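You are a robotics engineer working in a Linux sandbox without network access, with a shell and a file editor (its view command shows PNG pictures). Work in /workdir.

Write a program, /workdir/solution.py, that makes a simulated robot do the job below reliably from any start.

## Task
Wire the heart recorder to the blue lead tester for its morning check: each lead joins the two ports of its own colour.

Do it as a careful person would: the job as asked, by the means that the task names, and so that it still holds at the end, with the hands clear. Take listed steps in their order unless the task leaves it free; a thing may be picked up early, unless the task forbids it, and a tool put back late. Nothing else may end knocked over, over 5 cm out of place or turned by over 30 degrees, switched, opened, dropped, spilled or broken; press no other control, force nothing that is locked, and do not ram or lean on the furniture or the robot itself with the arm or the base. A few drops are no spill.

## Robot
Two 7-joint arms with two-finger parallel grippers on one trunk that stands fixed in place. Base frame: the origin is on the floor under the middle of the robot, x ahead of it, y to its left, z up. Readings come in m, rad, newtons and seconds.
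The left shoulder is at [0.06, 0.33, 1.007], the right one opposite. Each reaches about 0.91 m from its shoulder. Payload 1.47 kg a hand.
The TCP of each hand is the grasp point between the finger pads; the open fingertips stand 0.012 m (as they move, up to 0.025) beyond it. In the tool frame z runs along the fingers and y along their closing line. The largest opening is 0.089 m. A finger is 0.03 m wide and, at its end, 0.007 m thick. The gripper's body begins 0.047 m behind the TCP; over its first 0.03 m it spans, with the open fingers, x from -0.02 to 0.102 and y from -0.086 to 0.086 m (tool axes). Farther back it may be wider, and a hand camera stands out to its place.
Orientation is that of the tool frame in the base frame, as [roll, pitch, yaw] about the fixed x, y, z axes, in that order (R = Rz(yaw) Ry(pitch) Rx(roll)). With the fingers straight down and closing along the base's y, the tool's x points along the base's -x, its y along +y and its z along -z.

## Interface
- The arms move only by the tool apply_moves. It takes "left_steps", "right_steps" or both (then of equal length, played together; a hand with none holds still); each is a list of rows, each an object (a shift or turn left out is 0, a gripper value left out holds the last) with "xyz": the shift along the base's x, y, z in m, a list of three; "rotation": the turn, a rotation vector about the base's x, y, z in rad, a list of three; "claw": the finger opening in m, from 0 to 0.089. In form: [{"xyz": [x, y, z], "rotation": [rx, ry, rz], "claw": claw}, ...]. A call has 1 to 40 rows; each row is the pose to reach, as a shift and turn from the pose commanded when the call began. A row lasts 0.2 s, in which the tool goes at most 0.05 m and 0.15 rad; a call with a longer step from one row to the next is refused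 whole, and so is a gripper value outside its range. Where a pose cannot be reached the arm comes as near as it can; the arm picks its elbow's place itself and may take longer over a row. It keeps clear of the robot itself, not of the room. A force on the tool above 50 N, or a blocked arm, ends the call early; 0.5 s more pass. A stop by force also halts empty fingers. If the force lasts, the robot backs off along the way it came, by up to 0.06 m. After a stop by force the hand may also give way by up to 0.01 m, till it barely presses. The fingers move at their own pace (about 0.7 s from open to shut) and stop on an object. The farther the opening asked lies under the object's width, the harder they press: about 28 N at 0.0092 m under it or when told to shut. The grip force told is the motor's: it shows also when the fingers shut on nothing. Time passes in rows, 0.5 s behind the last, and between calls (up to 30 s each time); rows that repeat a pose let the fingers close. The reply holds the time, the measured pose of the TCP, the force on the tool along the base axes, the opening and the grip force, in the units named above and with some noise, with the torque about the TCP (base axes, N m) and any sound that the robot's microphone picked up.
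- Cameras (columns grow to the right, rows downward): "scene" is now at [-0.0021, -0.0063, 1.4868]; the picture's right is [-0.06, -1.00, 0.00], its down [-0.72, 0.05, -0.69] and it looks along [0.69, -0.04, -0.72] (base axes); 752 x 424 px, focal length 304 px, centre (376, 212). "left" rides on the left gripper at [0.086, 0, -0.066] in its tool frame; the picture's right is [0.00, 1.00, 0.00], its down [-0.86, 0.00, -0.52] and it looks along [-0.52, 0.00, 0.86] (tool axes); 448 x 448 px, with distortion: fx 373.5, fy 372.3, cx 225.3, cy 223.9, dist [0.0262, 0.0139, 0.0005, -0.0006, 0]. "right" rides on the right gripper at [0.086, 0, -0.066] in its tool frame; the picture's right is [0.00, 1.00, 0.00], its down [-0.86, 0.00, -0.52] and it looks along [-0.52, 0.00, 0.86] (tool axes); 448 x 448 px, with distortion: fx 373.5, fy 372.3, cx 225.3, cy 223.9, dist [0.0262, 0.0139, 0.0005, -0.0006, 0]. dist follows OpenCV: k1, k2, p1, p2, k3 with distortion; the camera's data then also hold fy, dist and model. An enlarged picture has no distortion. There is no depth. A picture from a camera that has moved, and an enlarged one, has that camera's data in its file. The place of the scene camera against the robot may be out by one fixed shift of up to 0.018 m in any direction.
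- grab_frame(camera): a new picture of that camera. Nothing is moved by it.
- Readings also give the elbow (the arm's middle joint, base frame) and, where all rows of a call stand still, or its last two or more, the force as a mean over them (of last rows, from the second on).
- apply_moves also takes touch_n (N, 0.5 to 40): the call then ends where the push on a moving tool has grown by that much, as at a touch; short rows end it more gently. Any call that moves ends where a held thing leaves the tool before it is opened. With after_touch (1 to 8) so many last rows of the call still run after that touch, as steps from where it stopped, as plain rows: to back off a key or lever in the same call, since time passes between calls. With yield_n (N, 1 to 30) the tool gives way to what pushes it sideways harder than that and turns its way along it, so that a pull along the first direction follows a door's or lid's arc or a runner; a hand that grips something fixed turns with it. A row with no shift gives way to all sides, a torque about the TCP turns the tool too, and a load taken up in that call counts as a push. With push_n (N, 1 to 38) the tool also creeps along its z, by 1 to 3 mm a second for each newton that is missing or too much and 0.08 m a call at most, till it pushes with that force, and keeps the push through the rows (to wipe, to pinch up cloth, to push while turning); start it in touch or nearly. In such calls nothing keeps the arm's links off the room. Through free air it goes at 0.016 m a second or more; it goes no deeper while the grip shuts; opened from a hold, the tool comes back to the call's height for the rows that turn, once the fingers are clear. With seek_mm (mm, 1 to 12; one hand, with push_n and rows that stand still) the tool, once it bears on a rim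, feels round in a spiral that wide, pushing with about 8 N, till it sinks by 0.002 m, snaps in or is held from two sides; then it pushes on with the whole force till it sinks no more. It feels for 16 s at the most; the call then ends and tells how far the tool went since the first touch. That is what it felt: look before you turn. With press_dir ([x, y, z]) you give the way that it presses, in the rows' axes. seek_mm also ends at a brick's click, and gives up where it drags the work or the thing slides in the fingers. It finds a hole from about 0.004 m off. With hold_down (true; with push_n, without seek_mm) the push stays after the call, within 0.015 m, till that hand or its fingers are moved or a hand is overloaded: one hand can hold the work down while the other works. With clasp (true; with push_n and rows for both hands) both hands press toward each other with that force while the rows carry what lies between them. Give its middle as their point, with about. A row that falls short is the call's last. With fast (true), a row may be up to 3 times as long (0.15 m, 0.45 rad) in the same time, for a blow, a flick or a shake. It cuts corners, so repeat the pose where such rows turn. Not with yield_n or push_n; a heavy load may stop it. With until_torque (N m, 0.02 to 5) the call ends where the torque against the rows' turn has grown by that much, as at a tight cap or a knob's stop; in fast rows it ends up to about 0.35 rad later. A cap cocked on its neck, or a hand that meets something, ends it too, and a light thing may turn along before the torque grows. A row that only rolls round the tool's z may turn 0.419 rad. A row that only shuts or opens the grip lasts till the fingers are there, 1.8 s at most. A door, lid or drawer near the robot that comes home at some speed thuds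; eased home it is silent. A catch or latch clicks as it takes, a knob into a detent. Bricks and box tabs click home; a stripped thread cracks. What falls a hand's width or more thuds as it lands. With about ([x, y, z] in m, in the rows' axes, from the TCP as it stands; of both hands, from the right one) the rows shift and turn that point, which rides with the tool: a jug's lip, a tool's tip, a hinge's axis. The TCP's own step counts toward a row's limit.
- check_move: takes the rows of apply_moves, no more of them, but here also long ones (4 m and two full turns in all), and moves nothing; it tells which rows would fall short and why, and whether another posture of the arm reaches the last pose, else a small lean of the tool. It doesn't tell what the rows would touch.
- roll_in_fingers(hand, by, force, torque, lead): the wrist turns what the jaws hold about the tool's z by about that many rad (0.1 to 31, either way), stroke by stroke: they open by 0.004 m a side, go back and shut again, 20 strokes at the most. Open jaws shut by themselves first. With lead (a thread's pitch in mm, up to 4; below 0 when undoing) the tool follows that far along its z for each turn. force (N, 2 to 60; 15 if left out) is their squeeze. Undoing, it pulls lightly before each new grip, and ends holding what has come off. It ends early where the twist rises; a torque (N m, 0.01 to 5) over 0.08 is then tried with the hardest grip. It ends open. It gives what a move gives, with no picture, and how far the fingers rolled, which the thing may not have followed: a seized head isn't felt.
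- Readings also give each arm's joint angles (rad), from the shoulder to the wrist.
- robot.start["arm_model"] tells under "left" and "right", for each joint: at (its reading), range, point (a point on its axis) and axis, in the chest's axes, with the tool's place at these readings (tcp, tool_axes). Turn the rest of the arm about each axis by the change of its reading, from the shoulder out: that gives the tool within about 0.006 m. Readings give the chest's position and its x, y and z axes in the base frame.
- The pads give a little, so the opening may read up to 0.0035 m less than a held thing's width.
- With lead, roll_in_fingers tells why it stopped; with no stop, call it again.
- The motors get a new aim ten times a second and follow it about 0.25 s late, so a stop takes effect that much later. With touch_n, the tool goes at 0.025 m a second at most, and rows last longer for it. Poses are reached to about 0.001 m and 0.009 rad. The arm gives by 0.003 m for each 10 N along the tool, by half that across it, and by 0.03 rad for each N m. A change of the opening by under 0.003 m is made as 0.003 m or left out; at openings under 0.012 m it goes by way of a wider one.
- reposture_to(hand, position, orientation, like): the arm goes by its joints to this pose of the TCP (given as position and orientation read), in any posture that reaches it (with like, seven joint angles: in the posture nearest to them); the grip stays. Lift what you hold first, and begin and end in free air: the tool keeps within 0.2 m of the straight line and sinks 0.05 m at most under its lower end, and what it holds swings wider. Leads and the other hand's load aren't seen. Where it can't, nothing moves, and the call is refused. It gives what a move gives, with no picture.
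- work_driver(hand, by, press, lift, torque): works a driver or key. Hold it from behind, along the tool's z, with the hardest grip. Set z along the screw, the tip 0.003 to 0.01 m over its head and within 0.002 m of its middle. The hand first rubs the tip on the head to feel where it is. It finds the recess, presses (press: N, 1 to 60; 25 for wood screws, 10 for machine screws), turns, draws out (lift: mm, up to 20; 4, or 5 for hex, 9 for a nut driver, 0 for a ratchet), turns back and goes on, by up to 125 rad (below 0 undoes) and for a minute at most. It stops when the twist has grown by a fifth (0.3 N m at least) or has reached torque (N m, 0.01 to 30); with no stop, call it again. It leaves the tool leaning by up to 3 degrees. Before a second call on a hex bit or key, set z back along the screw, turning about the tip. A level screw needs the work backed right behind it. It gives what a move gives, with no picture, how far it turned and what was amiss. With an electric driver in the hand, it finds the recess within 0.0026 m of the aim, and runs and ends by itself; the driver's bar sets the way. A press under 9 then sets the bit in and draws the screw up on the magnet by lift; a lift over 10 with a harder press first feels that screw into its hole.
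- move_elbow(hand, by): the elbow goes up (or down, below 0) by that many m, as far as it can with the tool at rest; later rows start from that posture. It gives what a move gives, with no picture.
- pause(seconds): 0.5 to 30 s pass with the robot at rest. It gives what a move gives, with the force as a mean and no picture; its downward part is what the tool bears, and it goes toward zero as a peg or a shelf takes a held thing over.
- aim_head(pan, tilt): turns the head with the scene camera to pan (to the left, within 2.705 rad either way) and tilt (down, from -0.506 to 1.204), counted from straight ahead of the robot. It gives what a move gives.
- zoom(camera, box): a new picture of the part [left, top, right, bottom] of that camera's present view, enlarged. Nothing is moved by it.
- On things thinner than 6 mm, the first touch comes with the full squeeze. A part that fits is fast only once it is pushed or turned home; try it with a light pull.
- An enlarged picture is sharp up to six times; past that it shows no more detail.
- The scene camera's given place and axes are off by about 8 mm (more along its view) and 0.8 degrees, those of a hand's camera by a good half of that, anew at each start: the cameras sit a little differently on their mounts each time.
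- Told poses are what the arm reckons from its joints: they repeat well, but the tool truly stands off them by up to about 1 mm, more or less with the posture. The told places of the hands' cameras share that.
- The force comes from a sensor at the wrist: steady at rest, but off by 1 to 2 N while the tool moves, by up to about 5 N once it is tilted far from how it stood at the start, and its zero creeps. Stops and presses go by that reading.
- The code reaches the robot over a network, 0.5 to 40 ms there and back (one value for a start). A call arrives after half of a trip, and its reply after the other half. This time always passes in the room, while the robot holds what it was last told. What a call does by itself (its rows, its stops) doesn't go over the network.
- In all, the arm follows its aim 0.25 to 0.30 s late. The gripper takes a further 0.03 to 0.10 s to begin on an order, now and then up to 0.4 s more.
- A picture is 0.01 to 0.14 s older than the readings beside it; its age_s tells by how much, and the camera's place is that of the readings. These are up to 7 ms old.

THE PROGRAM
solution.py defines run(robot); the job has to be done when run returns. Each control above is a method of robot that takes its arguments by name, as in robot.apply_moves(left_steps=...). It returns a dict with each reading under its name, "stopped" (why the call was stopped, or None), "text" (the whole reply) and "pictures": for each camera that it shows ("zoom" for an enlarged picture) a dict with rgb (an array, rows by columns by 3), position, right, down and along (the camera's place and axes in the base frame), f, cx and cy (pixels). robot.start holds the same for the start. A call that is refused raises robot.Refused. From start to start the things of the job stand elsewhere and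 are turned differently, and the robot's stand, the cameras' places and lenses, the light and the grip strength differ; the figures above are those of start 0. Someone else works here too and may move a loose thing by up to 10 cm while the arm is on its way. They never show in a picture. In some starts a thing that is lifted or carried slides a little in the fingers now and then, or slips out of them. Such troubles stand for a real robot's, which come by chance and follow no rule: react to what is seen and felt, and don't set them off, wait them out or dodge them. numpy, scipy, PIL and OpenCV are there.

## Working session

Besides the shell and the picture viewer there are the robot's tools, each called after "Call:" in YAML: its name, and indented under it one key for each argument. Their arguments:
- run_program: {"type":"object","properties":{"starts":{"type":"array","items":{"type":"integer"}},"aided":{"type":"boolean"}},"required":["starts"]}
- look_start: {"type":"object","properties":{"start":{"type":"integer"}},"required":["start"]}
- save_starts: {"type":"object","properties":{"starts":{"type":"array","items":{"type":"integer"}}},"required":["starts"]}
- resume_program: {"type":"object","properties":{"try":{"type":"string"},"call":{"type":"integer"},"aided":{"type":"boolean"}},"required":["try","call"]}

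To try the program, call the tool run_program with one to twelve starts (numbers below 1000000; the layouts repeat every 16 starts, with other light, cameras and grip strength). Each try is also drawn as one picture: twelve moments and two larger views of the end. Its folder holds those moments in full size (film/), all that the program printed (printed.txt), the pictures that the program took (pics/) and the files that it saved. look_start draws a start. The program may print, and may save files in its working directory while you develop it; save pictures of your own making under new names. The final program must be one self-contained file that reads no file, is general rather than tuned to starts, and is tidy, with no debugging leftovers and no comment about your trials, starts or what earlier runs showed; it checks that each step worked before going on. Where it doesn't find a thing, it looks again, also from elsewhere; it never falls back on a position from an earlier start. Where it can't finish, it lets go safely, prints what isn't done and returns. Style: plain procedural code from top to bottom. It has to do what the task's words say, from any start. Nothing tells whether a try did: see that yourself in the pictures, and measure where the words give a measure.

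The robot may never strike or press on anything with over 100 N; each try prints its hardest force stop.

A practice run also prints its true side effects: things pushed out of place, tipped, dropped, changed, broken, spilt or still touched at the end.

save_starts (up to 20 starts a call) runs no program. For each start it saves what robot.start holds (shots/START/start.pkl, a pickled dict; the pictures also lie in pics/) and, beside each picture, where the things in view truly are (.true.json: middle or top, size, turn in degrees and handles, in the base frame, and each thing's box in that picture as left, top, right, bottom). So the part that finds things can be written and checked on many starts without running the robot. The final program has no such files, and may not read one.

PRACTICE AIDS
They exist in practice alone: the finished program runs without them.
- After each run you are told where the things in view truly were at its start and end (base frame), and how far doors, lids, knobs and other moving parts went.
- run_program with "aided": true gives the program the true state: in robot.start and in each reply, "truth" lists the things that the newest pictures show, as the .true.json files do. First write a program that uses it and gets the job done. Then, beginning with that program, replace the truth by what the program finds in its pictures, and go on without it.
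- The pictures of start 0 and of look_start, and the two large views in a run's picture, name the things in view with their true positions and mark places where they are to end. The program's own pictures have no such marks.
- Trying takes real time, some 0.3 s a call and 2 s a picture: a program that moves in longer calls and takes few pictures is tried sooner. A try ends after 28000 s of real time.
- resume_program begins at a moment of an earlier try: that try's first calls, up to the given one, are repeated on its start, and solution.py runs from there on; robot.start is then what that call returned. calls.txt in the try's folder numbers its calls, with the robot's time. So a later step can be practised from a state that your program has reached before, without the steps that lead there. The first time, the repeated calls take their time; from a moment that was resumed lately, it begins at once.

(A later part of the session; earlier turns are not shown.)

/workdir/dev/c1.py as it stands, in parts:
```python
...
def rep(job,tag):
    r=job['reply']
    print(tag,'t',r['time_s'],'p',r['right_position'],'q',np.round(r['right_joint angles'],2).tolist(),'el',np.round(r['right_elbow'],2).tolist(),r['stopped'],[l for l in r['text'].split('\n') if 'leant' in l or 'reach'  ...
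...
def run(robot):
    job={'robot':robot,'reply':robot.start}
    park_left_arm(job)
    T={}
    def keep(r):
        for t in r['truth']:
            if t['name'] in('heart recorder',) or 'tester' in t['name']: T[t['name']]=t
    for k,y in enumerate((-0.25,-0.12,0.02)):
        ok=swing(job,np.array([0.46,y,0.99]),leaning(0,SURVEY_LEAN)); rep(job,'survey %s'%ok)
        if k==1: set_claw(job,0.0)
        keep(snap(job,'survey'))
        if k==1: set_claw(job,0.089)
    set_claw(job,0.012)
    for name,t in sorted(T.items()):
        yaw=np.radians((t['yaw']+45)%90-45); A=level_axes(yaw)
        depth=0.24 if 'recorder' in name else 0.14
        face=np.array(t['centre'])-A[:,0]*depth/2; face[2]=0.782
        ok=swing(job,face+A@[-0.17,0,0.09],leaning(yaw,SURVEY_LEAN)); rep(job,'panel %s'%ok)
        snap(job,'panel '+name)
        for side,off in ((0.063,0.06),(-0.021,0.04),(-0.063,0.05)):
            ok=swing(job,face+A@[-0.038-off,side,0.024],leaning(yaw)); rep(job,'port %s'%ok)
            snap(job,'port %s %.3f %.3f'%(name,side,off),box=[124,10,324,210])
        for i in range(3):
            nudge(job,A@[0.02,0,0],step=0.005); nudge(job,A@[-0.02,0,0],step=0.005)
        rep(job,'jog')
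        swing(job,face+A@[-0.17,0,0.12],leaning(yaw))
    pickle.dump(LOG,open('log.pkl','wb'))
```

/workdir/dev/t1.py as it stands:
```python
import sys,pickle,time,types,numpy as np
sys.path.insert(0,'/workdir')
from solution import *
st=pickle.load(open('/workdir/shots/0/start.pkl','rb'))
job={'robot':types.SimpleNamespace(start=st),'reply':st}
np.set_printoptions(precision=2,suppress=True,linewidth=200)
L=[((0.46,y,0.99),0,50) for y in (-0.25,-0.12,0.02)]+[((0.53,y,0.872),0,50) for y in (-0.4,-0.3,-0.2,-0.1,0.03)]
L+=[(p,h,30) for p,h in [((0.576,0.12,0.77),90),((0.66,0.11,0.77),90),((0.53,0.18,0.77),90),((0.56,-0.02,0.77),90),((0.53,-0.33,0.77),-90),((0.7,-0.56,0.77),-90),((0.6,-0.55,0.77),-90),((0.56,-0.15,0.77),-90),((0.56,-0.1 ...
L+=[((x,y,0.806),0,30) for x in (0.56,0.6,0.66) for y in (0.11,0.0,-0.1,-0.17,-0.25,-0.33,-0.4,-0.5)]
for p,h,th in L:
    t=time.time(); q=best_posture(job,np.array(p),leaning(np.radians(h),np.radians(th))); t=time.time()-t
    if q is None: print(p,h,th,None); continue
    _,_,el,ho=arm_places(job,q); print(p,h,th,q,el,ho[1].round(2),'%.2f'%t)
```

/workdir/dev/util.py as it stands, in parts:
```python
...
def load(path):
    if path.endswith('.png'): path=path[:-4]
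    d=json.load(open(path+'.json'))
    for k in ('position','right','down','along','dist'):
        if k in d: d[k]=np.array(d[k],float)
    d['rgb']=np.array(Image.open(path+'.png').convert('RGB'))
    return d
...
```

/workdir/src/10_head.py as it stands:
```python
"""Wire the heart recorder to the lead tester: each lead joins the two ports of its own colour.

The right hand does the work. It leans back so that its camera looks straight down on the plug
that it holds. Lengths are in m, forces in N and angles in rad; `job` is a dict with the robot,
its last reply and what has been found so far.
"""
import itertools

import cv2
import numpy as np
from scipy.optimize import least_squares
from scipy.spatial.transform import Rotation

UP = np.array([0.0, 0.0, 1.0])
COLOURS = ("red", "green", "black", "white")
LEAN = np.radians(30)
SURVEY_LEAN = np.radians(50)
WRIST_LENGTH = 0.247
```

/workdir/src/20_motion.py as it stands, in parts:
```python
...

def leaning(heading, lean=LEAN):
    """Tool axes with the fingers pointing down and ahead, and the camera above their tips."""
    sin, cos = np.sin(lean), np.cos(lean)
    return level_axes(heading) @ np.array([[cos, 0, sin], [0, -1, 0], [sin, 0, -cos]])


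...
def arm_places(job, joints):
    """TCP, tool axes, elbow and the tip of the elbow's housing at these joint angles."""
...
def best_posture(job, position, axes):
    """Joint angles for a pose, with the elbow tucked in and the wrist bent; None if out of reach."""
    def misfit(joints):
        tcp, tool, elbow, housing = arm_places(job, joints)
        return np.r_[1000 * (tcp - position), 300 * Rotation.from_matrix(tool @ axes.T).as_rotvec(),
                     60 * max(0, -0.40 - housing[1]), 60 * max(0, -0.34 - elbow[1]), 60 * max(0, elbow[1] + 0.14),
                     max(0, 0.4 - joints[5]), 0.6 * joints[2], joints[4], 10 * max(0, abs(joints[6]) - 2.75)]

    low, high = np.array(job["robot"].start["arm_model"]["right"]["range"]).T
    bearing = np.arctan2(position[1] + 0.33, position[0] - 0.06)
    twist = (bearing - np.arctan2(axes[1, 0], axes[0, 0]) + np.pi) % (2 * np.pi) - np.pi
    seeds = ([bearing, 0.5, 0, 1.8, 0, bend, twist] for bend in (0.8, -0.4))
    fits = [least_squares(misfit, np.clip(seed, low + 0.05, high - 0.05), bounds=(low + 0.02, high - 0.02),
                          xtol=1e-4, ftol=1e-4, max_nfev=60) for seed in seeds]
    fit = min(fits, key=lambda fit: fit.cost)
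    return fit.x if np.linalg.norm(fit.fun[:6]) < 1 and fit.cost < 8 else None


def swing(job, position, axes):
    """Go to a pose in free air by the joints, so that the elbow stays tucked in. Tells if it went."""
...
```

```bash
cd /workdir; cat >> dev/t1.py <<'EOF'
def jac(q):
    p0,R0,_,_=arm_places(job,q); J=[]
    for i in range(7):
        d=np.zeros(7); d[i]=1e-5; p,R,_,_=arm_places(job,q+d)
        J.append(np.r_[(p-p0),0.3*Rotation.from_matrix(R@R0.T).as_rotvec()]/1e-5)
    return np.array(J).T
print()
for p,h,th in L:
    q=best_posture(job,np.array(p),leaning(np.radians(h),np.radians(th)))
    J=jac(q); Ji=np.linalg.pinv(J)
    print(p,h,th,q,'smin %.3f'%np.linalg.svd(J)[1][-1],'rad/m',np.abs(Ji[:,:3]).max(0), 'C',(J[:3]@J[:3].T)[0])
for q in ([0.286, 0.367, -0.213, 2.084, -2.48, 0.003, 2.597],[-0.225, 0.468, 0.62, 2.128, -1.806, 0.431, 1.916],[1.272, 0.96, -0.719, 1.646, 0.185, 0.194, 0.742]):
    J=jac(np.array(q));print(q,np.linalg.svd(J)[1][-1],(J[:3]@J[:3].T)[0])
EOF
python3 dev/t1.py | sed -n '/^$/,$p'
```

```text
(0.46, -0.25, 0.99) 0 50 [-0.13 -0.67  0.49  2.95  0.29 -0.03  0.11] smin 0.077 rad/m [5.05 5.04 4.65] C [0.08 0.01 0.16]
(0.46, -0.12, 0.99) 0 50 [-0.31 -0.65  0.91  2.75 -0.12  0.09  0.8 ] smin 0.084 rad/m [4.98 3.85 4.02] C [ 0.1  -0.07  0.12]
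(0.46, 0.02, 0.99) 0 50 [ 2.5   0.72 -1.71  2.38  0.08  0.28  0.9 ] smin 0.121 rad/m [4.54 3.01 2.97] C [ 0.2  -0.21  0.1 ]
(0.53, -0.4, 0.872) 0 50 [ 0.69  0.33 -1.11  2.72 -0.71 -0.8   0.53] smin 0.062 rad/m [3.62 5.02 6.41] C [0.18 0.04 0.19]
(0.53, -0.3, 0.872) 0 50 [ 1.01  0.2  -0.95  2.81 -0.07 -0.66  0.23] smin 0.046 rad/m [3.91 5.61 7.36] C [0.19 0.01 0.2 ]
(0.53, -0.2, 0.872) 0 50 [ 1.37  0.28 -0.89  2.72  0.44 -0.56  0.12] smin 0.048 rad/m [4.1 4.3 7.1] C [ 0.17 -0.04  0.17]
(0.53, -0.1, 0.872) 0 50 [ 1.85  0.62 -1.23  2.58  0.18 -0.31  0.69] smin 0.090 rad/m [5.27 2.28 4.67] C [ 0.18 -0.11  0.16]
(0.53, 0.03, 0.872) 0 50 [ 1.75  0.61 -1.12  2.16 -1.01  0.11  1.87] smin 0.060 rad/m [4.39 3.64 3.85] C [ 0.3  -0.27  0.17]
(0.576, 0.12, 0.77) 90 30 [ 0.21  0.9   0.53  1.58  0.11  0.47 -1.16] smin 0.102 rad/m [4.63 3.05 2.07] C [ 0.61 -0.34  0.26]
(0.66, 0.11, 0.77) 90 30 [ 0.27  1.1   0.44  1.13  0.12  0.72 -1.22] smin 0.071 rad/m [7.57 4.14 1.92] C [ 0.52 -0.36  0.29]
(0.53, 0.18, 0.77) 90 30 [ 0.36  0.89  0.5   1.59  0.1   0.4  -1.03] smin 0.104 rad/m [4.2  3.59 2.1 ] C [ 0.68 -0.33  0.24]
(0.56, -0.02, 0.77) 90 30 [ 0.1   0.62  0.39  1.94  0.59  0.48 -1.68] smin 0.095 rad/m [3.91 2.14 2.42] C [ 0.49 -0.26  0.27]
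(0.53, -0.33, 0.77) -90 30 [ 0.9   0.55 -0.74  2.17 -0.24  0.68  1.99] smin 0.110 rad/m [3.81 1.51 2.56] C [0.3  0.11 0.19]
(0.7, -0.56, 0.77) -90 30 [ 0.24  1.03 -0.66  1.37  0.06  0.78  1.41] smin 0.086 rad/m [6.54 2.01 1.83] C [0.36 0.27 0.28]
(0.6, -0.55, 0.77) -90 30 [ 0.36  0.74 -0.68  1.91 -0.15  0.53  1.54] smin 0.110 rad/m [4.43 2.29 2.21] C [0.41 0.24 0.24]
(0.56, -0.15, 0.77) -90 30 [ 0.89  0.72 -0.44  1.73 -0.2   1.02  2.2 ] smin 0.105 rad/m [4.24 2.65 1.96] C [ 0.29 -0.06  0.22]
(0.56, -0.15, 0.77) 90 30 [ 0.31  0.5  -0.12  2.04  0.94  0.73 -2.12] smin 0.110 rad/m [3.92 1.54 2.35] C [ 0.37 -0.15  0.27]
(0.56, -0.4, 0.77) 90 30 [ 0.32  0.71 -0.76  1.89  1.04  1.23 -2.57] smin 0.117 rad/m [4.06 2.12 2.08] C [0.28 0.05 0.22]
(0.56, 0.0, 0.77) -90 30 [ 0.8   0.98 -0.11  1.15 -0.3   1.38  2.4 ] smin 0.069 rad/m [6.15 5.73 1.63] C [ 0.36 -0.19  0.22]
(0.58, -0.15, 0.77) 170 30 [ 0.17  0.92  0.12  1.23  0.12  1.47 -2.75] smin 0.075 rad/m [7.45 1.75 1.71] C [ 0.31 -0.13  0.21]
(0.58, -0.15, 0.77) -140 30 [ 0.6   0.98 -0.33  1.18  0.09  1.52  2.75] smin 0.071 rad/m [7.5  3.26 1.7 ] C [ 0.27 -0.1   0.2 ]
(0.56, -0.15, 0.77) 30 30 [ 0.35  0.51 -0.26  2.2  -1.41 -0.31  1.11] smin 0.013 rad/m [14.41  2.13 17.95] C [ 0.34 -0.15  0.27]
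(0.56, -0.25, 0.77) -30 30 [ 1.15  0.57 -0.86  2.42  0.    0.01  0.96] smin 0.093 rad/m [3.89 2.56 3.5 ] C [0.26 0.05 0.22]
(0.56, -0.25, 0.77) 30 30 [ 0.38  0.38 -0.15  2.28  1.67  0.19 -1.89] smin 0.043 rad/m [4.21 1.52 6.61] C [ 0.29 -0.02  0.28]
(0.56, 0.11, 0.806) 0 30 [ 1.09  0.7  -0.36  1.73 -0.41  0.42  1.2 ] smin 0.096 rad/m [3.22 3.65 2.08] C [ 0.45 -0.32  0.22]
(0.56, 0.0, 0.806) 0 30 [ 1.26  0.58 -0.65  2.1  -0.08  0.17  0.84] smin 0.092 rad/m [3.8  2.66 2.34] C [ 0.33 -0.21  0.22]
(0.56, -0.1, 0.806) 0 30 [ 1.17  0.46 -0.69  2.33 -0.03  0.01  0.63] smin 0.070 rad/m [4.84 1.98 2.95] C [ 0.28 -0.11  0.23]
(0.56, -0.17, 0.806) 0 30 [ 1.    0.37 -0.64  2.44  0.01 -0.08  0.44] smin 0.055 rad/m [5.3  3.58 4.22] C [ 0.27 -0.05  0.25]
(0.56, -0.25, 0.806) 0 30 [ 0.62  0.29 -0.42  2.52  0.04 -0.15  0.2 ] smin 0.039 rad/m [4.31 6.3  4.32] C [ 0.28 -0.01  0.28]
(0.56, -0.33, 0.806) 0 30 [ 0.49  0.31 -0.31  2.34  1.58 -0.02 -1.36] smin 0.019 rad/m [ 7.71  2.95 16.22] C [0.25 0.06 0.25]
(0.56, -0.4, 0.806) 0 30 [ 0.59  0.34 -0.6   2.33  1.59  0.16 -1.49] smin 0.039 rad/m [3.91 1.74 8.59] C [0.26 0.11 0.23]
(0.56, -0.5, 0.806) 0 30 [ 0.51  0.44 -0.81  2.26  1.54  0.4  -1.6 ] smin 0.067 rad/m [3.11 2.15 5.37] C [0.31 0.17 0.22]
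(0.6, 0.11, 0.806) 0 30 [ 0.98  0.77 -0.3   1.59 -0.38  0.45  1.12] smin 0.096 rad/m [3.76 3.85 1.97] C [ 0.44 -0.34  0.24]
(0.6, 0.0, 0.806) 0 30 [ 1.11  0.64 -0.55  1.96 -0.08  0.21  0.79] smin 0.096 rad/m [3.51 2.67 2.25] C [ 0.34 -0.23  0.25]
(0.6, -0.1, 0.806) 0 30 [ 0.99  0.51 -0.56  2.19 -0.04  0.05  0.59] smin 0.075 rad/m [3.87 2.15 2.46] C [ 0.29 -0.13  0.26]
(0.6, -0.17, 0.806) 0 30 [ 0.81  0.43 -0.49  2.3  -0.01 -0.03  0.42] smin 0.061 rad/m [3.93 3.48 2.62] C [ 0.27 -0.07  0.28]
(0.6, -0.25, 0.806) 0 30 [ 0.47  0.36 -0.3   2.38  0.01 -0.1   0.21] smin 0.048 rad/m [3.67 5.35 2.85] C [ 0.28 -0.02  0.31]
(0.6, -0.33, 0.806) 0 30 [ 0.41  0.38 -0.26  2.26  1.26 -0.   -1.06] smin 0.025 rad/m [ 4.86  4.06 10.02] C [0.25 0.04 0.27]
(0.6, -0.4, 0.806) 0 30 [ 0.48  0.42 -0.51  2.22  1.44  0.17 -1.33] smin 0.042 rad/m [3.72 1.95 7.35] C [0.25 0.1  0.25]
(0.6, -0.5, 0.806) 0 30 [ 0.43  0.52 -0.73  2.13  1.47  0.41 -1.49] smin 0.070 rad/m [3.28 2.08 4.59] C [0.3  0.18 0.23]
(0.66, 0.11, 0.806) 0 30 [ 0.86  0.91 -0.24  1.34 -0.31  0.54  0.99] smin 0.087 rad/m [5.04 4.51 1.83] C [ 0.41 -0.35  0.26]
(0.66, 0.0, 0.806) 0 30 [ 0.91  0.74 -0.43  1.73 -0.08  0.29  0.72] smin 0.103 rad/m [4.17 2.78 2.07] C [ 0.33 -0.26  0.28]
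(0.66, -0.1, 0.806) 0 30 [ 0.78  0.61 -0.41  1.96 -0.05  0.13  0.54] smin 0.086 rad/m [4.   2.09 2.28] C [ 0.28 -0.16  0.29]
(0.66, -0.17, 0.806) 0 30 [ 0.61  0.54 -0.34  2.07 -0.03  0.06  0.39] smin 0.074 rad/m [3.99 2.99 2.4 ] C [ 0.27 -0.1   0.31]
(0.66, -0.25, 0.806) 0 30 [ 0.35  0.49 -0.21  2.15  0.02 -0.    0.17] smin 0.064 rad/m [4.01 4.03 2.5 ] C [ 0.26 -0.04  0.33]
(0.66, -0.33, 0.806) 0 30 [ 0.35  0.5  -0.26  2.1   0.89  0.06 -0.73] smin 0.044 rad/m [3.69 3.51 4.71] C [0.24 0.02 0.31]
(0.66, -0.4, 0.806) 0 30 [ 0.38  0.54 -0.44  2.03  1.21  0.21 -1.09] smin 0.052 rad/m [3.51 2.27 4.46] C [0.24 0.1  0.28]
(0.66, -0.5, 0.806) 0 30 [ 0.35  0.66 -0.67  1.93  1.36  0.45 -1.31] smin 0.077 rad/m [3.67 2.07 3.36] C [0.28 0.2  0.25]
[0.286, 0.367, -0.213, 2.084, -2.48, 0.003, 2.597] 0.03540701871313015 [ 0.28 -0.08  0.29]
[-0.225, 0.468, 0.62, 2.128, -1.806, 0.431, 1.916] 0.07057758064319543 [ 0.32 -0.22  0.24]
[1.272, 0.96, -0.719, 1.646, 0.185, 0.194, 0.742] 0.11319640989209456 [ 0.35 -0.32  0.23]
```

```bash
cd /workdir; python3 - <<'EOF'
s=open('src/20_motion.py').read()
s=s.replace('''max(0, 0.4 - joints[5]), 0.6 * joints[2], joints[4], 10 * max(0, abs(joints[6]) - 2.75)]''','''0.5 * joints[2], 1.5 * joints[4], 10 * max(0, abs(joints[6]) - 2.7)]''')
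s=s.replace('''    seeds = ([bearing, 0.5, 0, 1.8, 0, bend, twist] for bend in (0.8, -0.4))
    fits = [least_squares(misfit, np.clip(seed, low + 0.05, high - 0.05), bounds=(low + 0.02, high - 0.02),
                          xtol=1e-4, ftol=1e-4, max_nfev=60) for seed in seeds]
    fit = min(fits, key=lambda fit: fit.cost)
    return fit.x if np.linalg.norm(fit.fun[:6]) < 1 and fit.cost < 8 else None
''','''    low[4], high[4] = -1.3, 1.3
    seed = np.clip([bearing + 0.3, 0.5, -0.4, 2.0, 0, 0.3, twist], low + 0.05, high - 0.05)
    fit = least_squares(misfit, seed, bounds=(low + 0.02, high - 0.02), xtol=1e-4, ftol=1e-4, max_nfev=80)
    return fit.x if np.linalg.norm(fit.fun[:6]) < 1 and fit.cost < 6 else None
''').replace("with the elbow tucked in and the wrist bent","with the elbow tucked in and the forearm untwisted")
s=s.replace("def leaning(heading, lean=LEAN):","def leaning(heading):").replace("np.sin(lean), np.cos(lean)","np.sin(LEAN), np.cos(LEAN)")
open('src/20_motion.py','w').write(s)
s=open('src/10_head.py').read()
s=s.replace("LEAN = np.radians(30)\nSURVEY_LEAN = np.radians(50)\nWRIST_LENGTH = 0.247\n","LEAN = np.radians(40)\n")
open('src/10_head.py','w').write(s)
s=open('dev/c1.py').read().replace(",SURVEY_LEAN","")
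open('dev/c1.py','w').write(s)
EOF
cat src/10_head.py src/20_motion.py dev/c1.py > solution.py
cat > dev/t1.py <<'EOF'
import sys,pickle,time,types,numpy as np
sys.path.insert(0,'/workdir')
from solution import *
st=pickle.load(open('/workdir/shots/0/start.pkl','rb'))
job={'robot':types.SimpleNamespace(start=st),'reply':st}
np.set_printoptions(precision=2,suppress=True,linewidth=200)
L=[((0.46,y,0.97),0) for y in (-0.42,-0.33,-0.25,-0.12,0.02,0.1)]+[((0.53,y,0.86),0) for y in (-0.4,-0.3,-0.2,-0.1,0.03)]
L+=[(p,h) for p,h in [((0.576,0.12,0.77),90),((0.66,0.11,0.77),90),((0.66,0.11,0.77),60),((0.53,0.18,0.77),90),((0.56,-0.02,0.77),90),((0.56,-0.18,0.77),90),((0.56,-0.18,0.77),60),((0.56,-0.18,0.77),30),((0.53,-0.33,0.77),-90),((0.7,-0.56,0.77),-90),((0.7,-0.56,0.77),-60),((0.6,-0.55,0.77),-90),((0.6,-0.55,0.77),-45),((0.56,-0.15,0.77),-90),((0.56,-0.4,0.77),90),((0.56,-0.4,0.77),45),((0.56,0.0,0.77),-90),((0.58,-0.15,0.77),170),((0.58,-0.15,0.77),-140),((0.56,-0.25,0.77),-30),((0.56,-0.25,0.77),30)]]
L+=[((x,y,0.806),0) for x in (0.56,0.61,0.68) for y in (0.11,0.0,-0.1,-0.17,-0.25,-0.33,-0.4,-0.5)]
def jac(q):
    p0,R0,_,_=arm_places(job,q); J=[]
    for i in range(7):
        d=np.zeros(7); d[i]=1e-5; p,R,_,_=arm_places(job,q+d)
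        J.append(np.r_[(p-p0),0.3*Rotation.from_matrix(R@R0.T).as_rotvec()]/1e-5)
    return np.array(J).T
for p,h in L:
    q=best_posture(job,np.array(p),leaning(np.radians(h)))
    if q is None: print(p,h,None); continue
    _,_,el,ho=arm_places(job,q); print(p,h,q,el,ho[1].round(2),'smin %.3f'%np.linalg.svd(jac(q))[1][-1])
EOF
python3 dev/t1.py
```

```text
(0.46, -0.42, 0.97) 0 [-0.36 -0.56  0.19  2.8   0.83  0.28 -0.9 ] [-0.04 -0.28  1.28] -0.4 smin 0.068
(0.46, -0.33, 0.97) 0 [-0.23 -0.63  0.35  2.87  0.63  0.21 -0.45] [-0.06 -0.28  1.27] -0.4 smin 0.076
(0.46, -0.25, 0.97) 0 [-0.16 -0.62  0.48  2.86  0.31  0.18  0.06] [-0.07 -0.29  1.27] -0.4 smin 0.087
(0.46, -0.12, 0.97) 0 [-0.25 -0.52  0.83  2.67 -0.05  0.25  0.67] [-0.04 -0.26  1.28] -0.37 smin 0.082
(0.46, 0.02, 0.97) 0 [ 0.53 -0.03  0.32  2.25 -0.92  0.64  1.54] [ 0.09 -0.3   1.3 ] -0.38 smin 0.097
(0.46, 0.1, 0.97) 0 [ 2.14  0.48 -1.3   2.05 -0.2   0.53  1.13] [ 0.02 -0.18  1.26] -0.25 smin 0.088
(0.53, -0.4, 0.86) 0 [ 0.75  0.31 -1.22  2.58 -1.12 -0.57  0.89] [ 0.17 -0.29  1.28] -0.4 smin 0.046
(0.53, -0.3, 0.86) 0 [ 1.31  0.18 -1.33  2.73 -0.41 -0.37  0.48] [ 0.13 -0.28  1.29] -0.4 smin 0.028
(0.53, -0.2, 0.86) 0 [ 1.62  0.29 -1.26  2.67  0.05 -0.27  0.41] [ 0.1  -0.23  1.28] -0.34 smin 0.046
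(0.53, -0.1, 0.86) 0 [ 1.76  0.47 -1.21  2.51  0.02 -0.11  0.69] [ 0.08 -0.17  1.26] -0.27 smin 0.079
(0.53, 0.03, 0.86) 0 [ 1.7   0.6  -1.02  2.19 -0.19  0.14  1.09] [ 0.08 -0.14  1.23] -0.22 smin 0.099
(0.576, 0.12, 0.77) 90 [-0.02  1.01  0.77  1.66  0.03  0.34 -1.24] [ 0.33 -0.3   1.13] -0.39 smin 0.110
(0.66, 0.11, 0.77) 90 [ 0.08  1.17  0.7   1.24  0.05  0.59 -1.3 ] [ 0.34 -0.27  1.08] -0.37 smin 0.081
(0.66, 0.11, 0.77) 60 [ 0.21  1.    0.5   1.54  0.01  0.08 -0.69] [ 0.32 -0.25  1.13] -0.35 smin 0.104
(0.53, 0.18, 0.77) 90 [ 0.13  1.    0.74  1.68  0.02  0.24 -1.12] [ 0.32 -0.26  1.13] -0.35 smin 0.113
(0.56, -0.02, 0.77) 90 [ 0.11  0.63  0.33  1.93  0.98  0.56 -2.05] [ 0.27 -0.29  1.21] -0.4 smin 0.093
(0.56, -0.18, 0.77) 90 [ 0.34  0.55 -0.31  2.02  1.16  0.96 -2.37] [ 0.25 -0.28  1.23] -0.4 smin 0.124
(0.56, -0.18, 0.77) 60 None
(0.56, -0.18, 0.77) 30 [ 0.34  0.54 -0.27  2.44 -0.68 -0.62  0.35] [ 0.25 -0.28  1.23] -0.4 smin 0.063
(0.53, -0.33, 0.77) -90 [ 1.16  0.77 -0.94  2.13 -0.09  0.74  1.95] [ 0.19 -0.14  1.2 ] -0.24 smin 0.117
(0.7, -0.56, 0.77) -90 [ 0.35  1.1  -0.76  1.4  -0.06  0.75  1.57] [ 0.33 -0.27  1.11] -0.37 smin 0.088
(0.7, -0.56, 0.77) -60 [ 0.37  0.97 -0.75  1.76 -0.02  0.17  1.08] [ 0.32 -0.27  1.14] -0.37 smin 0.117
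(0.6, -0.55, 0.77) -90 [ 0.61  0.92 -0.91  1.92 -0.04  0.5   1.57] [ 0.29 -0.22  1.16] -0.32 smin 0.116
(0.6, -0.55, 0.77) -45 [ 0.36  0.72 -0.69  2.27  0.03 -0.28  0.69] [ 0.28 -0.28  1.2 ] -0.39 smin 0.092
(0.56, -0.15, 0.77) -90 [ 0.97  0.84 -0.51  1.61 -0.23  1.16  2.25] [ 0.22 -0.14  1.17] -0.23 smin 0.099
(0.56, -0.4, 0.77) 90 [ 0.27  0.82 -0.82  1.8   1.18  1.47 -2.66] [ 0.3  -0.3   1.18] -0.4 smin 0.116
(0.56, -0.4, 0.77) 45 None
(0.56, 0.0, 0.77) -90 [ 0.72  1.18  0.14  0.83 -0.6   1.68  2.48] [ 0.27 -0.13  1.07] -0.22 smin 0.044
(0.58, -0.15, 0.77) 170 [ 0.13  1.16  0.19  0.85  0.1   1.78 -2.71] [ 0.35 -0.28  1.08] -0.4 smin 0.044
(0.58, -0.15, 0.77) -140 [ 0.6   1.27 -0.49  0.7   0.21  1.88  2.72] [ 0.32 -0.19  1.05] -0.29 smin 0.030
(0.56, -0.25, 0.77) -30 [ 1.35  0.76 -1.04  2.47 -0.18 -0.14  1.29] [ 0.15 -0.12  1.2 ] -0.21 smin 0.119
(0.56, -0.25, 0.77) 30 [ 0.37  0.61 -0.54  2.39 -0.98 -0.77  0.54] [ 0.26 -0.28  1.22] -0.4 smin 0.067
(0.56, 0.11, 0.806) 0 [ 1.14  0.7  -0.41  1.78 -0.85  0.35  1.63] [ 0.17 -0.13  1.2 ] -0.22 smin 0.078
(0.56, 0.0, 0.806) 0 [ 1.42  0.67 -0.86  2.14 -0.6  -0.    1.41] [ 0.13 -0.13  1.22] -0.22 smin 0.073
(0.56, -0.1, 0.806) 0 [ 1.38  0.6  -0.86  2.41  0.03 -0.24  0.71] [ 0.14 -0.15  1.23] -0.24 smin 0.087
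(0.56, -0.17, 0.806) 0 [ 1.17  0.49 -0.77  2.52  0.05 -0.36  0.51] [ 0.16 -0.19  1.25] -0.29 smin 0.072
(0.56, -0.25, 0.806) 0 [ 0.7   0.37 -0.48  2.6   0.06 -0.47  0.24] [ 0.19 -0.25  1.26] -0.37 smin 0.061
(0.56, -0.33, 0.806) 0 [ 0.53  0.4  -0.64  2.6  -0.44 -0.55  0.48] [ 0.21 -0.28  1.26] -0.4 smin 0.064
(0.56, -0.4, 0.806) 0 [ 0.44  0.51 -0.83  2.5  -0.86 -0.67  0.74] [ 0.23 -0.29  1.25] -0.4 smin 0.064
(0.56, -0.5, 0.806) 0 [ 0.27  0.75 -0.99  2.27 -1.14 -0.92  0.96] [ 0.29 -0.31  1.2 ] -0.4 smin 0.077
(0.61, 0.11, 0.806) 0 [ 1.01  0.78 -0.35  1.62 -0.78  0.36  1.5 ] [ 0.2  -0.13  1.18] -0.22 smin 0.081
(0.61, 0.0, 0.806) 0 [ 1.22  0.72 -0.72  2.   -0.48  0.02  1.24] [ 0.17 -0.13  1.2 ] -0.22 smin 0.078
(0.61, -0.1, 0.806) 0 [ 1.17  0.64 -0.73  2.24  0.02 -0.19  0.65] [ 0.17 -0.15  1.22] -0.25 smin 0.086
(0.61, -0.17, 0.806) 0 [ 0.95  0.54 -0.62  2.35  0.03 -0.3   0.47] [ 0.19 -0.19  1.24] -0.3 smin 0.073
(0.61, -0.25, 0.806) 0 [ 0.55  0.45 -0.37  2.43  0.03 -0.39  0.23] [ 0.22 -0.26  1.25] -0.38 smin 0.063
(0.61, -0.33, 0.806) 0 [ 0.43  0.48 -0.58  2.41 -0.58 -0.47  0.63] [ 0.23 -0.28  1.25] -0.4 smin 0.058
(0.61, -0.4, 0.806) 0 [ 0.38  0.6  -0.78  2.29 -0.98 -0.62  0.93] [ 0.26 -0.29  1.23] -0.4 smin 0.055
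(0.61, -0.5, 0.806) 0 [ 0.47  1.45 -1.47  1.97 -0.93 -1.41  1.55] [ 0.34 -0.24  1.04] -0.26 smin 0.117
(0.68, 0.11, 0.806) 0 [ 0.87  0.94 -0.29  1.35 -0.61  0.41  1.27] [ 0.24 -0.14  1.14] -0.23 smin 0.083
(0.68, 0.0, 0.806) 0 [ 1.01  0.83 -0.58  1.76 -0.24  0.09  0.95] [ 0.21 -0.14  1.17] -0.23 smin 0.092
(0.68, -0.1, 0.806) 0 [ 0.92  0.72 -0.57  1.99  0.   -0.09  0.58] [ 0.22 -0.17  1.2 ] -0.27 smin 0.087
(0.68, -0.17, 0.806) 0 [ 0.72  0.64 -0.46  2.09  0.01 -0.19  0.42] [ 0.24 -0.21  1.21] -0.32 smin 0.076
(0.68, -0.25, 0.806) 0 [ 0.4   0.57 -0.27  2.17  0.01 -0.27  0.22] [ 0.25 -0.26  1.23] -0.39 smin 0.067
(0.68, -0.33, 0.806) 0 [ 0.34  0.64 -0.56  2.05 -1.02 -0.38  1.1 ] [ 0.27 -0.29  1.22] -0.4 smin 0.035
(0.68, -0.4, 0.806) 0 [ 0.31  0.76 -0.75  1.92 -1.26 -0.58  1.33] [ 0.29 -0.29  1.19] -0.4 smin 0.041
(0.68, -0.5, 0.806) 0 None
```

```bash
cd /workdir; python3 - <<'EOF'
s=open('src/20_motion.py').read()
s=s.replace('''60 * max(0, -0.40 - housing[1]), 60 * max(0, -0.34 - elbow[1]), 60 * max(0, elbow[1] + 0.14),
''','''60 * max(0, job["right bound"] - min(housing[1], elbow[1] - 0.06)), 60 * max(0, elbow[1] + 0.16),
''')
open('src/20_motion.py','w').write(s)
s=open('dev/c1.py').read()
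s=s.replace("job={'robot':robot,'reply':robot.start}","job={'robot':robot,'reply':robot.start,'right bound':-0.40}")
s=s.replace("""    for k,y in enumerate((-0.25,-0.12,0.02)):
        ok=swing(job,np.array([0.46,y,0.99]),leaning(0)); rep(job,'survey %s'%ok)""","""    for k,y in enumerate((-0.25,-0.12,0.02)):
        ok=swing(job,np.array([0.48,y,0.98]),leaning(0)); rep(job,'survey %s'%ok)""")
s=s.replace("    for name,t in sorted(T.items()):","    job['right bound']=min(-0.40,min(t['centre'][1] for t in T.values())-0.063-0.13)\n    for name,t in sorted(T.items()):")
s=s.replace("face+A@[-0.17,0,0.09]","face+A@[-0.16,0,0.10]").replace("A@[-0.038-off,side,0.024]","A@[-0.044-off,side,0.024]").replace("box=[124,10,324,210]","box=[124,40,324,240]")
open('dev/c1.py','w').write(s)
s=open('dev/t1.py').read()
s=s.replace("    q=best_posture(job,np.array(p),leaning(np.radians(h)))","    job['right bound']=min(-0.4,p[1]-0.13)\n    q=best_posture(job,np.array(p),leaning(np.radians(h)))")
open('dev/t1.py','w').write(s)
EOF
cat src/10_head.py src/20_motion.py dev/c1.py > solution.py; python3 dev/t1.py | grep -e '-0.33,\|-0.4,\|-0.5,\|None\|-0.25,'
```

```text
(0.46, -0.33, 0.97) 0 [ 0.   -0.61  0.    2.9  -0.    0.16 -0.  ] [-0.07 -0.33  1.28] -0.45 smin 0.086
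(0.46, -0.25, 0.97) 0 [-0.16 -0.62  0.48  2.86  0.31  0.18  0.06] [-0.07 -0.29  1.27] -0.4 smin 0.087
(0.53, -0.4, 0.86) 0 [-1.38  0.16  1.16  2.73 -0.1  -0.33 -0.17] [ 0.12 -0.39  1.29] -0.51 smin 0.026
(0.56, -0.18, 0.77) 60 None
(0.53, -0.33, 0.77) -90 [ 1.08  0.7  -0.86  2.12 -0.22  0.75  2.04] [ 0.2  -0.16  1.21] -0.26 smin 0.114
(0.56, -0.4, 0.77) 90 [-0.43  0.62  0.05  1.85  0.7   1.09 -2.42] [ 0.25 -0.42  1.22] -0.53 smin 0.118
(0.56, -0.4, 0.77) 45 [-0.65  0.43  0.38  2.25  1.28  0.48 -2.28] [ 0.2  -0.42  1.25] -0.53 smin 0.079
(0.56, -0.25, 0.77) -30 [ 1.24  0.7  -1.08  2.32 -1.28 -0.06  2.24] [ 0.17 -0.15  1.22] -0.25 smin 0.032
(0.56, -0.25, 0.77) 30 [ 0.37  0.61 -0.54  2.39 -0.98 -0.77  0.54] [ 0.26 -0.28  1.22] -0.4 smin 0.067
(0.56, -0.25, 0.806) 0 [ 0.7   0.37 -0.48  2.6   0.06 -0.47  0.24] [ 0.19 -0.25  1.26] -0.37 smin 0.061
(0.56, -0.33, 0.806) 0 [ 0.    0.32 -0.    2.63  0.   -0.51 -0.  ] [ 0.2  -0.33  1.27] -0.45 smin 0.061
(0.56, -0.4, 0.806) 0 [-0.62  0.36  0.42  2.61 -0.06 -0.48 -0.21] [ 0.19 -0.4   1.26] -0.52 smin 0.061
(0.56, -0.5, 0.806) 0 [-1.2   0.51  0.79  2.51 -0.05 -0.35 -0.55] [ 0.16 -0.48  1.25] -0.58 smin 0.074
(0.61, -0.25, 0.806) 0 [ 0.55  0.45 -0.37  2.43  0.03 -0.39  0.23] [ 0.22 -0.26  1.25] -0.38 smin 0.063
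(0.61, -0.33, 0.806) 0 [ 0.    0.41 -0.    2.45  0.   -0.42 -0.  ] [ 0.23 -0.33  1.25] -0.45 smin 0.060
(0.61, -0.4, 0.806) 0 [-0.49  0.44  0.33  2.43 -0.03 -0.4  -0.2 ] [ 0.22 -0.39  1.25] -0.52 smin 0.062
(0.61, -0.5, 0.806) 0 [-0.99  0.56  0.64  2.34 -0.03 -0.28 -0.5 ] [ 0.19 -0.47  1.23] -0.58 smin 0.075
(0.68, -0.25, 0.806) 0 [ 0.4   0.57 -0.27  2.17  0.01 -0.27  0.22] [ 0.25 -0.26  1.23] -0.39 smin 0.067
(0.68, -0.33, 0.806) 0 [ 0.    0.55 -0.    2.19  0.   -0.29 -0.  ] [ 0.26 -0.33  1.23] -0.45 smin 0.064
(0.68, -0.4, 0.806) 0 [-0.35  0.57  0.23  2.17 -0.01 -0.27 -0.19] [ 0.25 -0.39  1.23] -0.51 smin 0.066
(0.68, -0.5, 0.806) 0 [-0.76  0.65  0.48  2.08 -0.01 -0.18 -0.45] [ 0.23 -0.46  1.21] -0.57 smin 0.077
```

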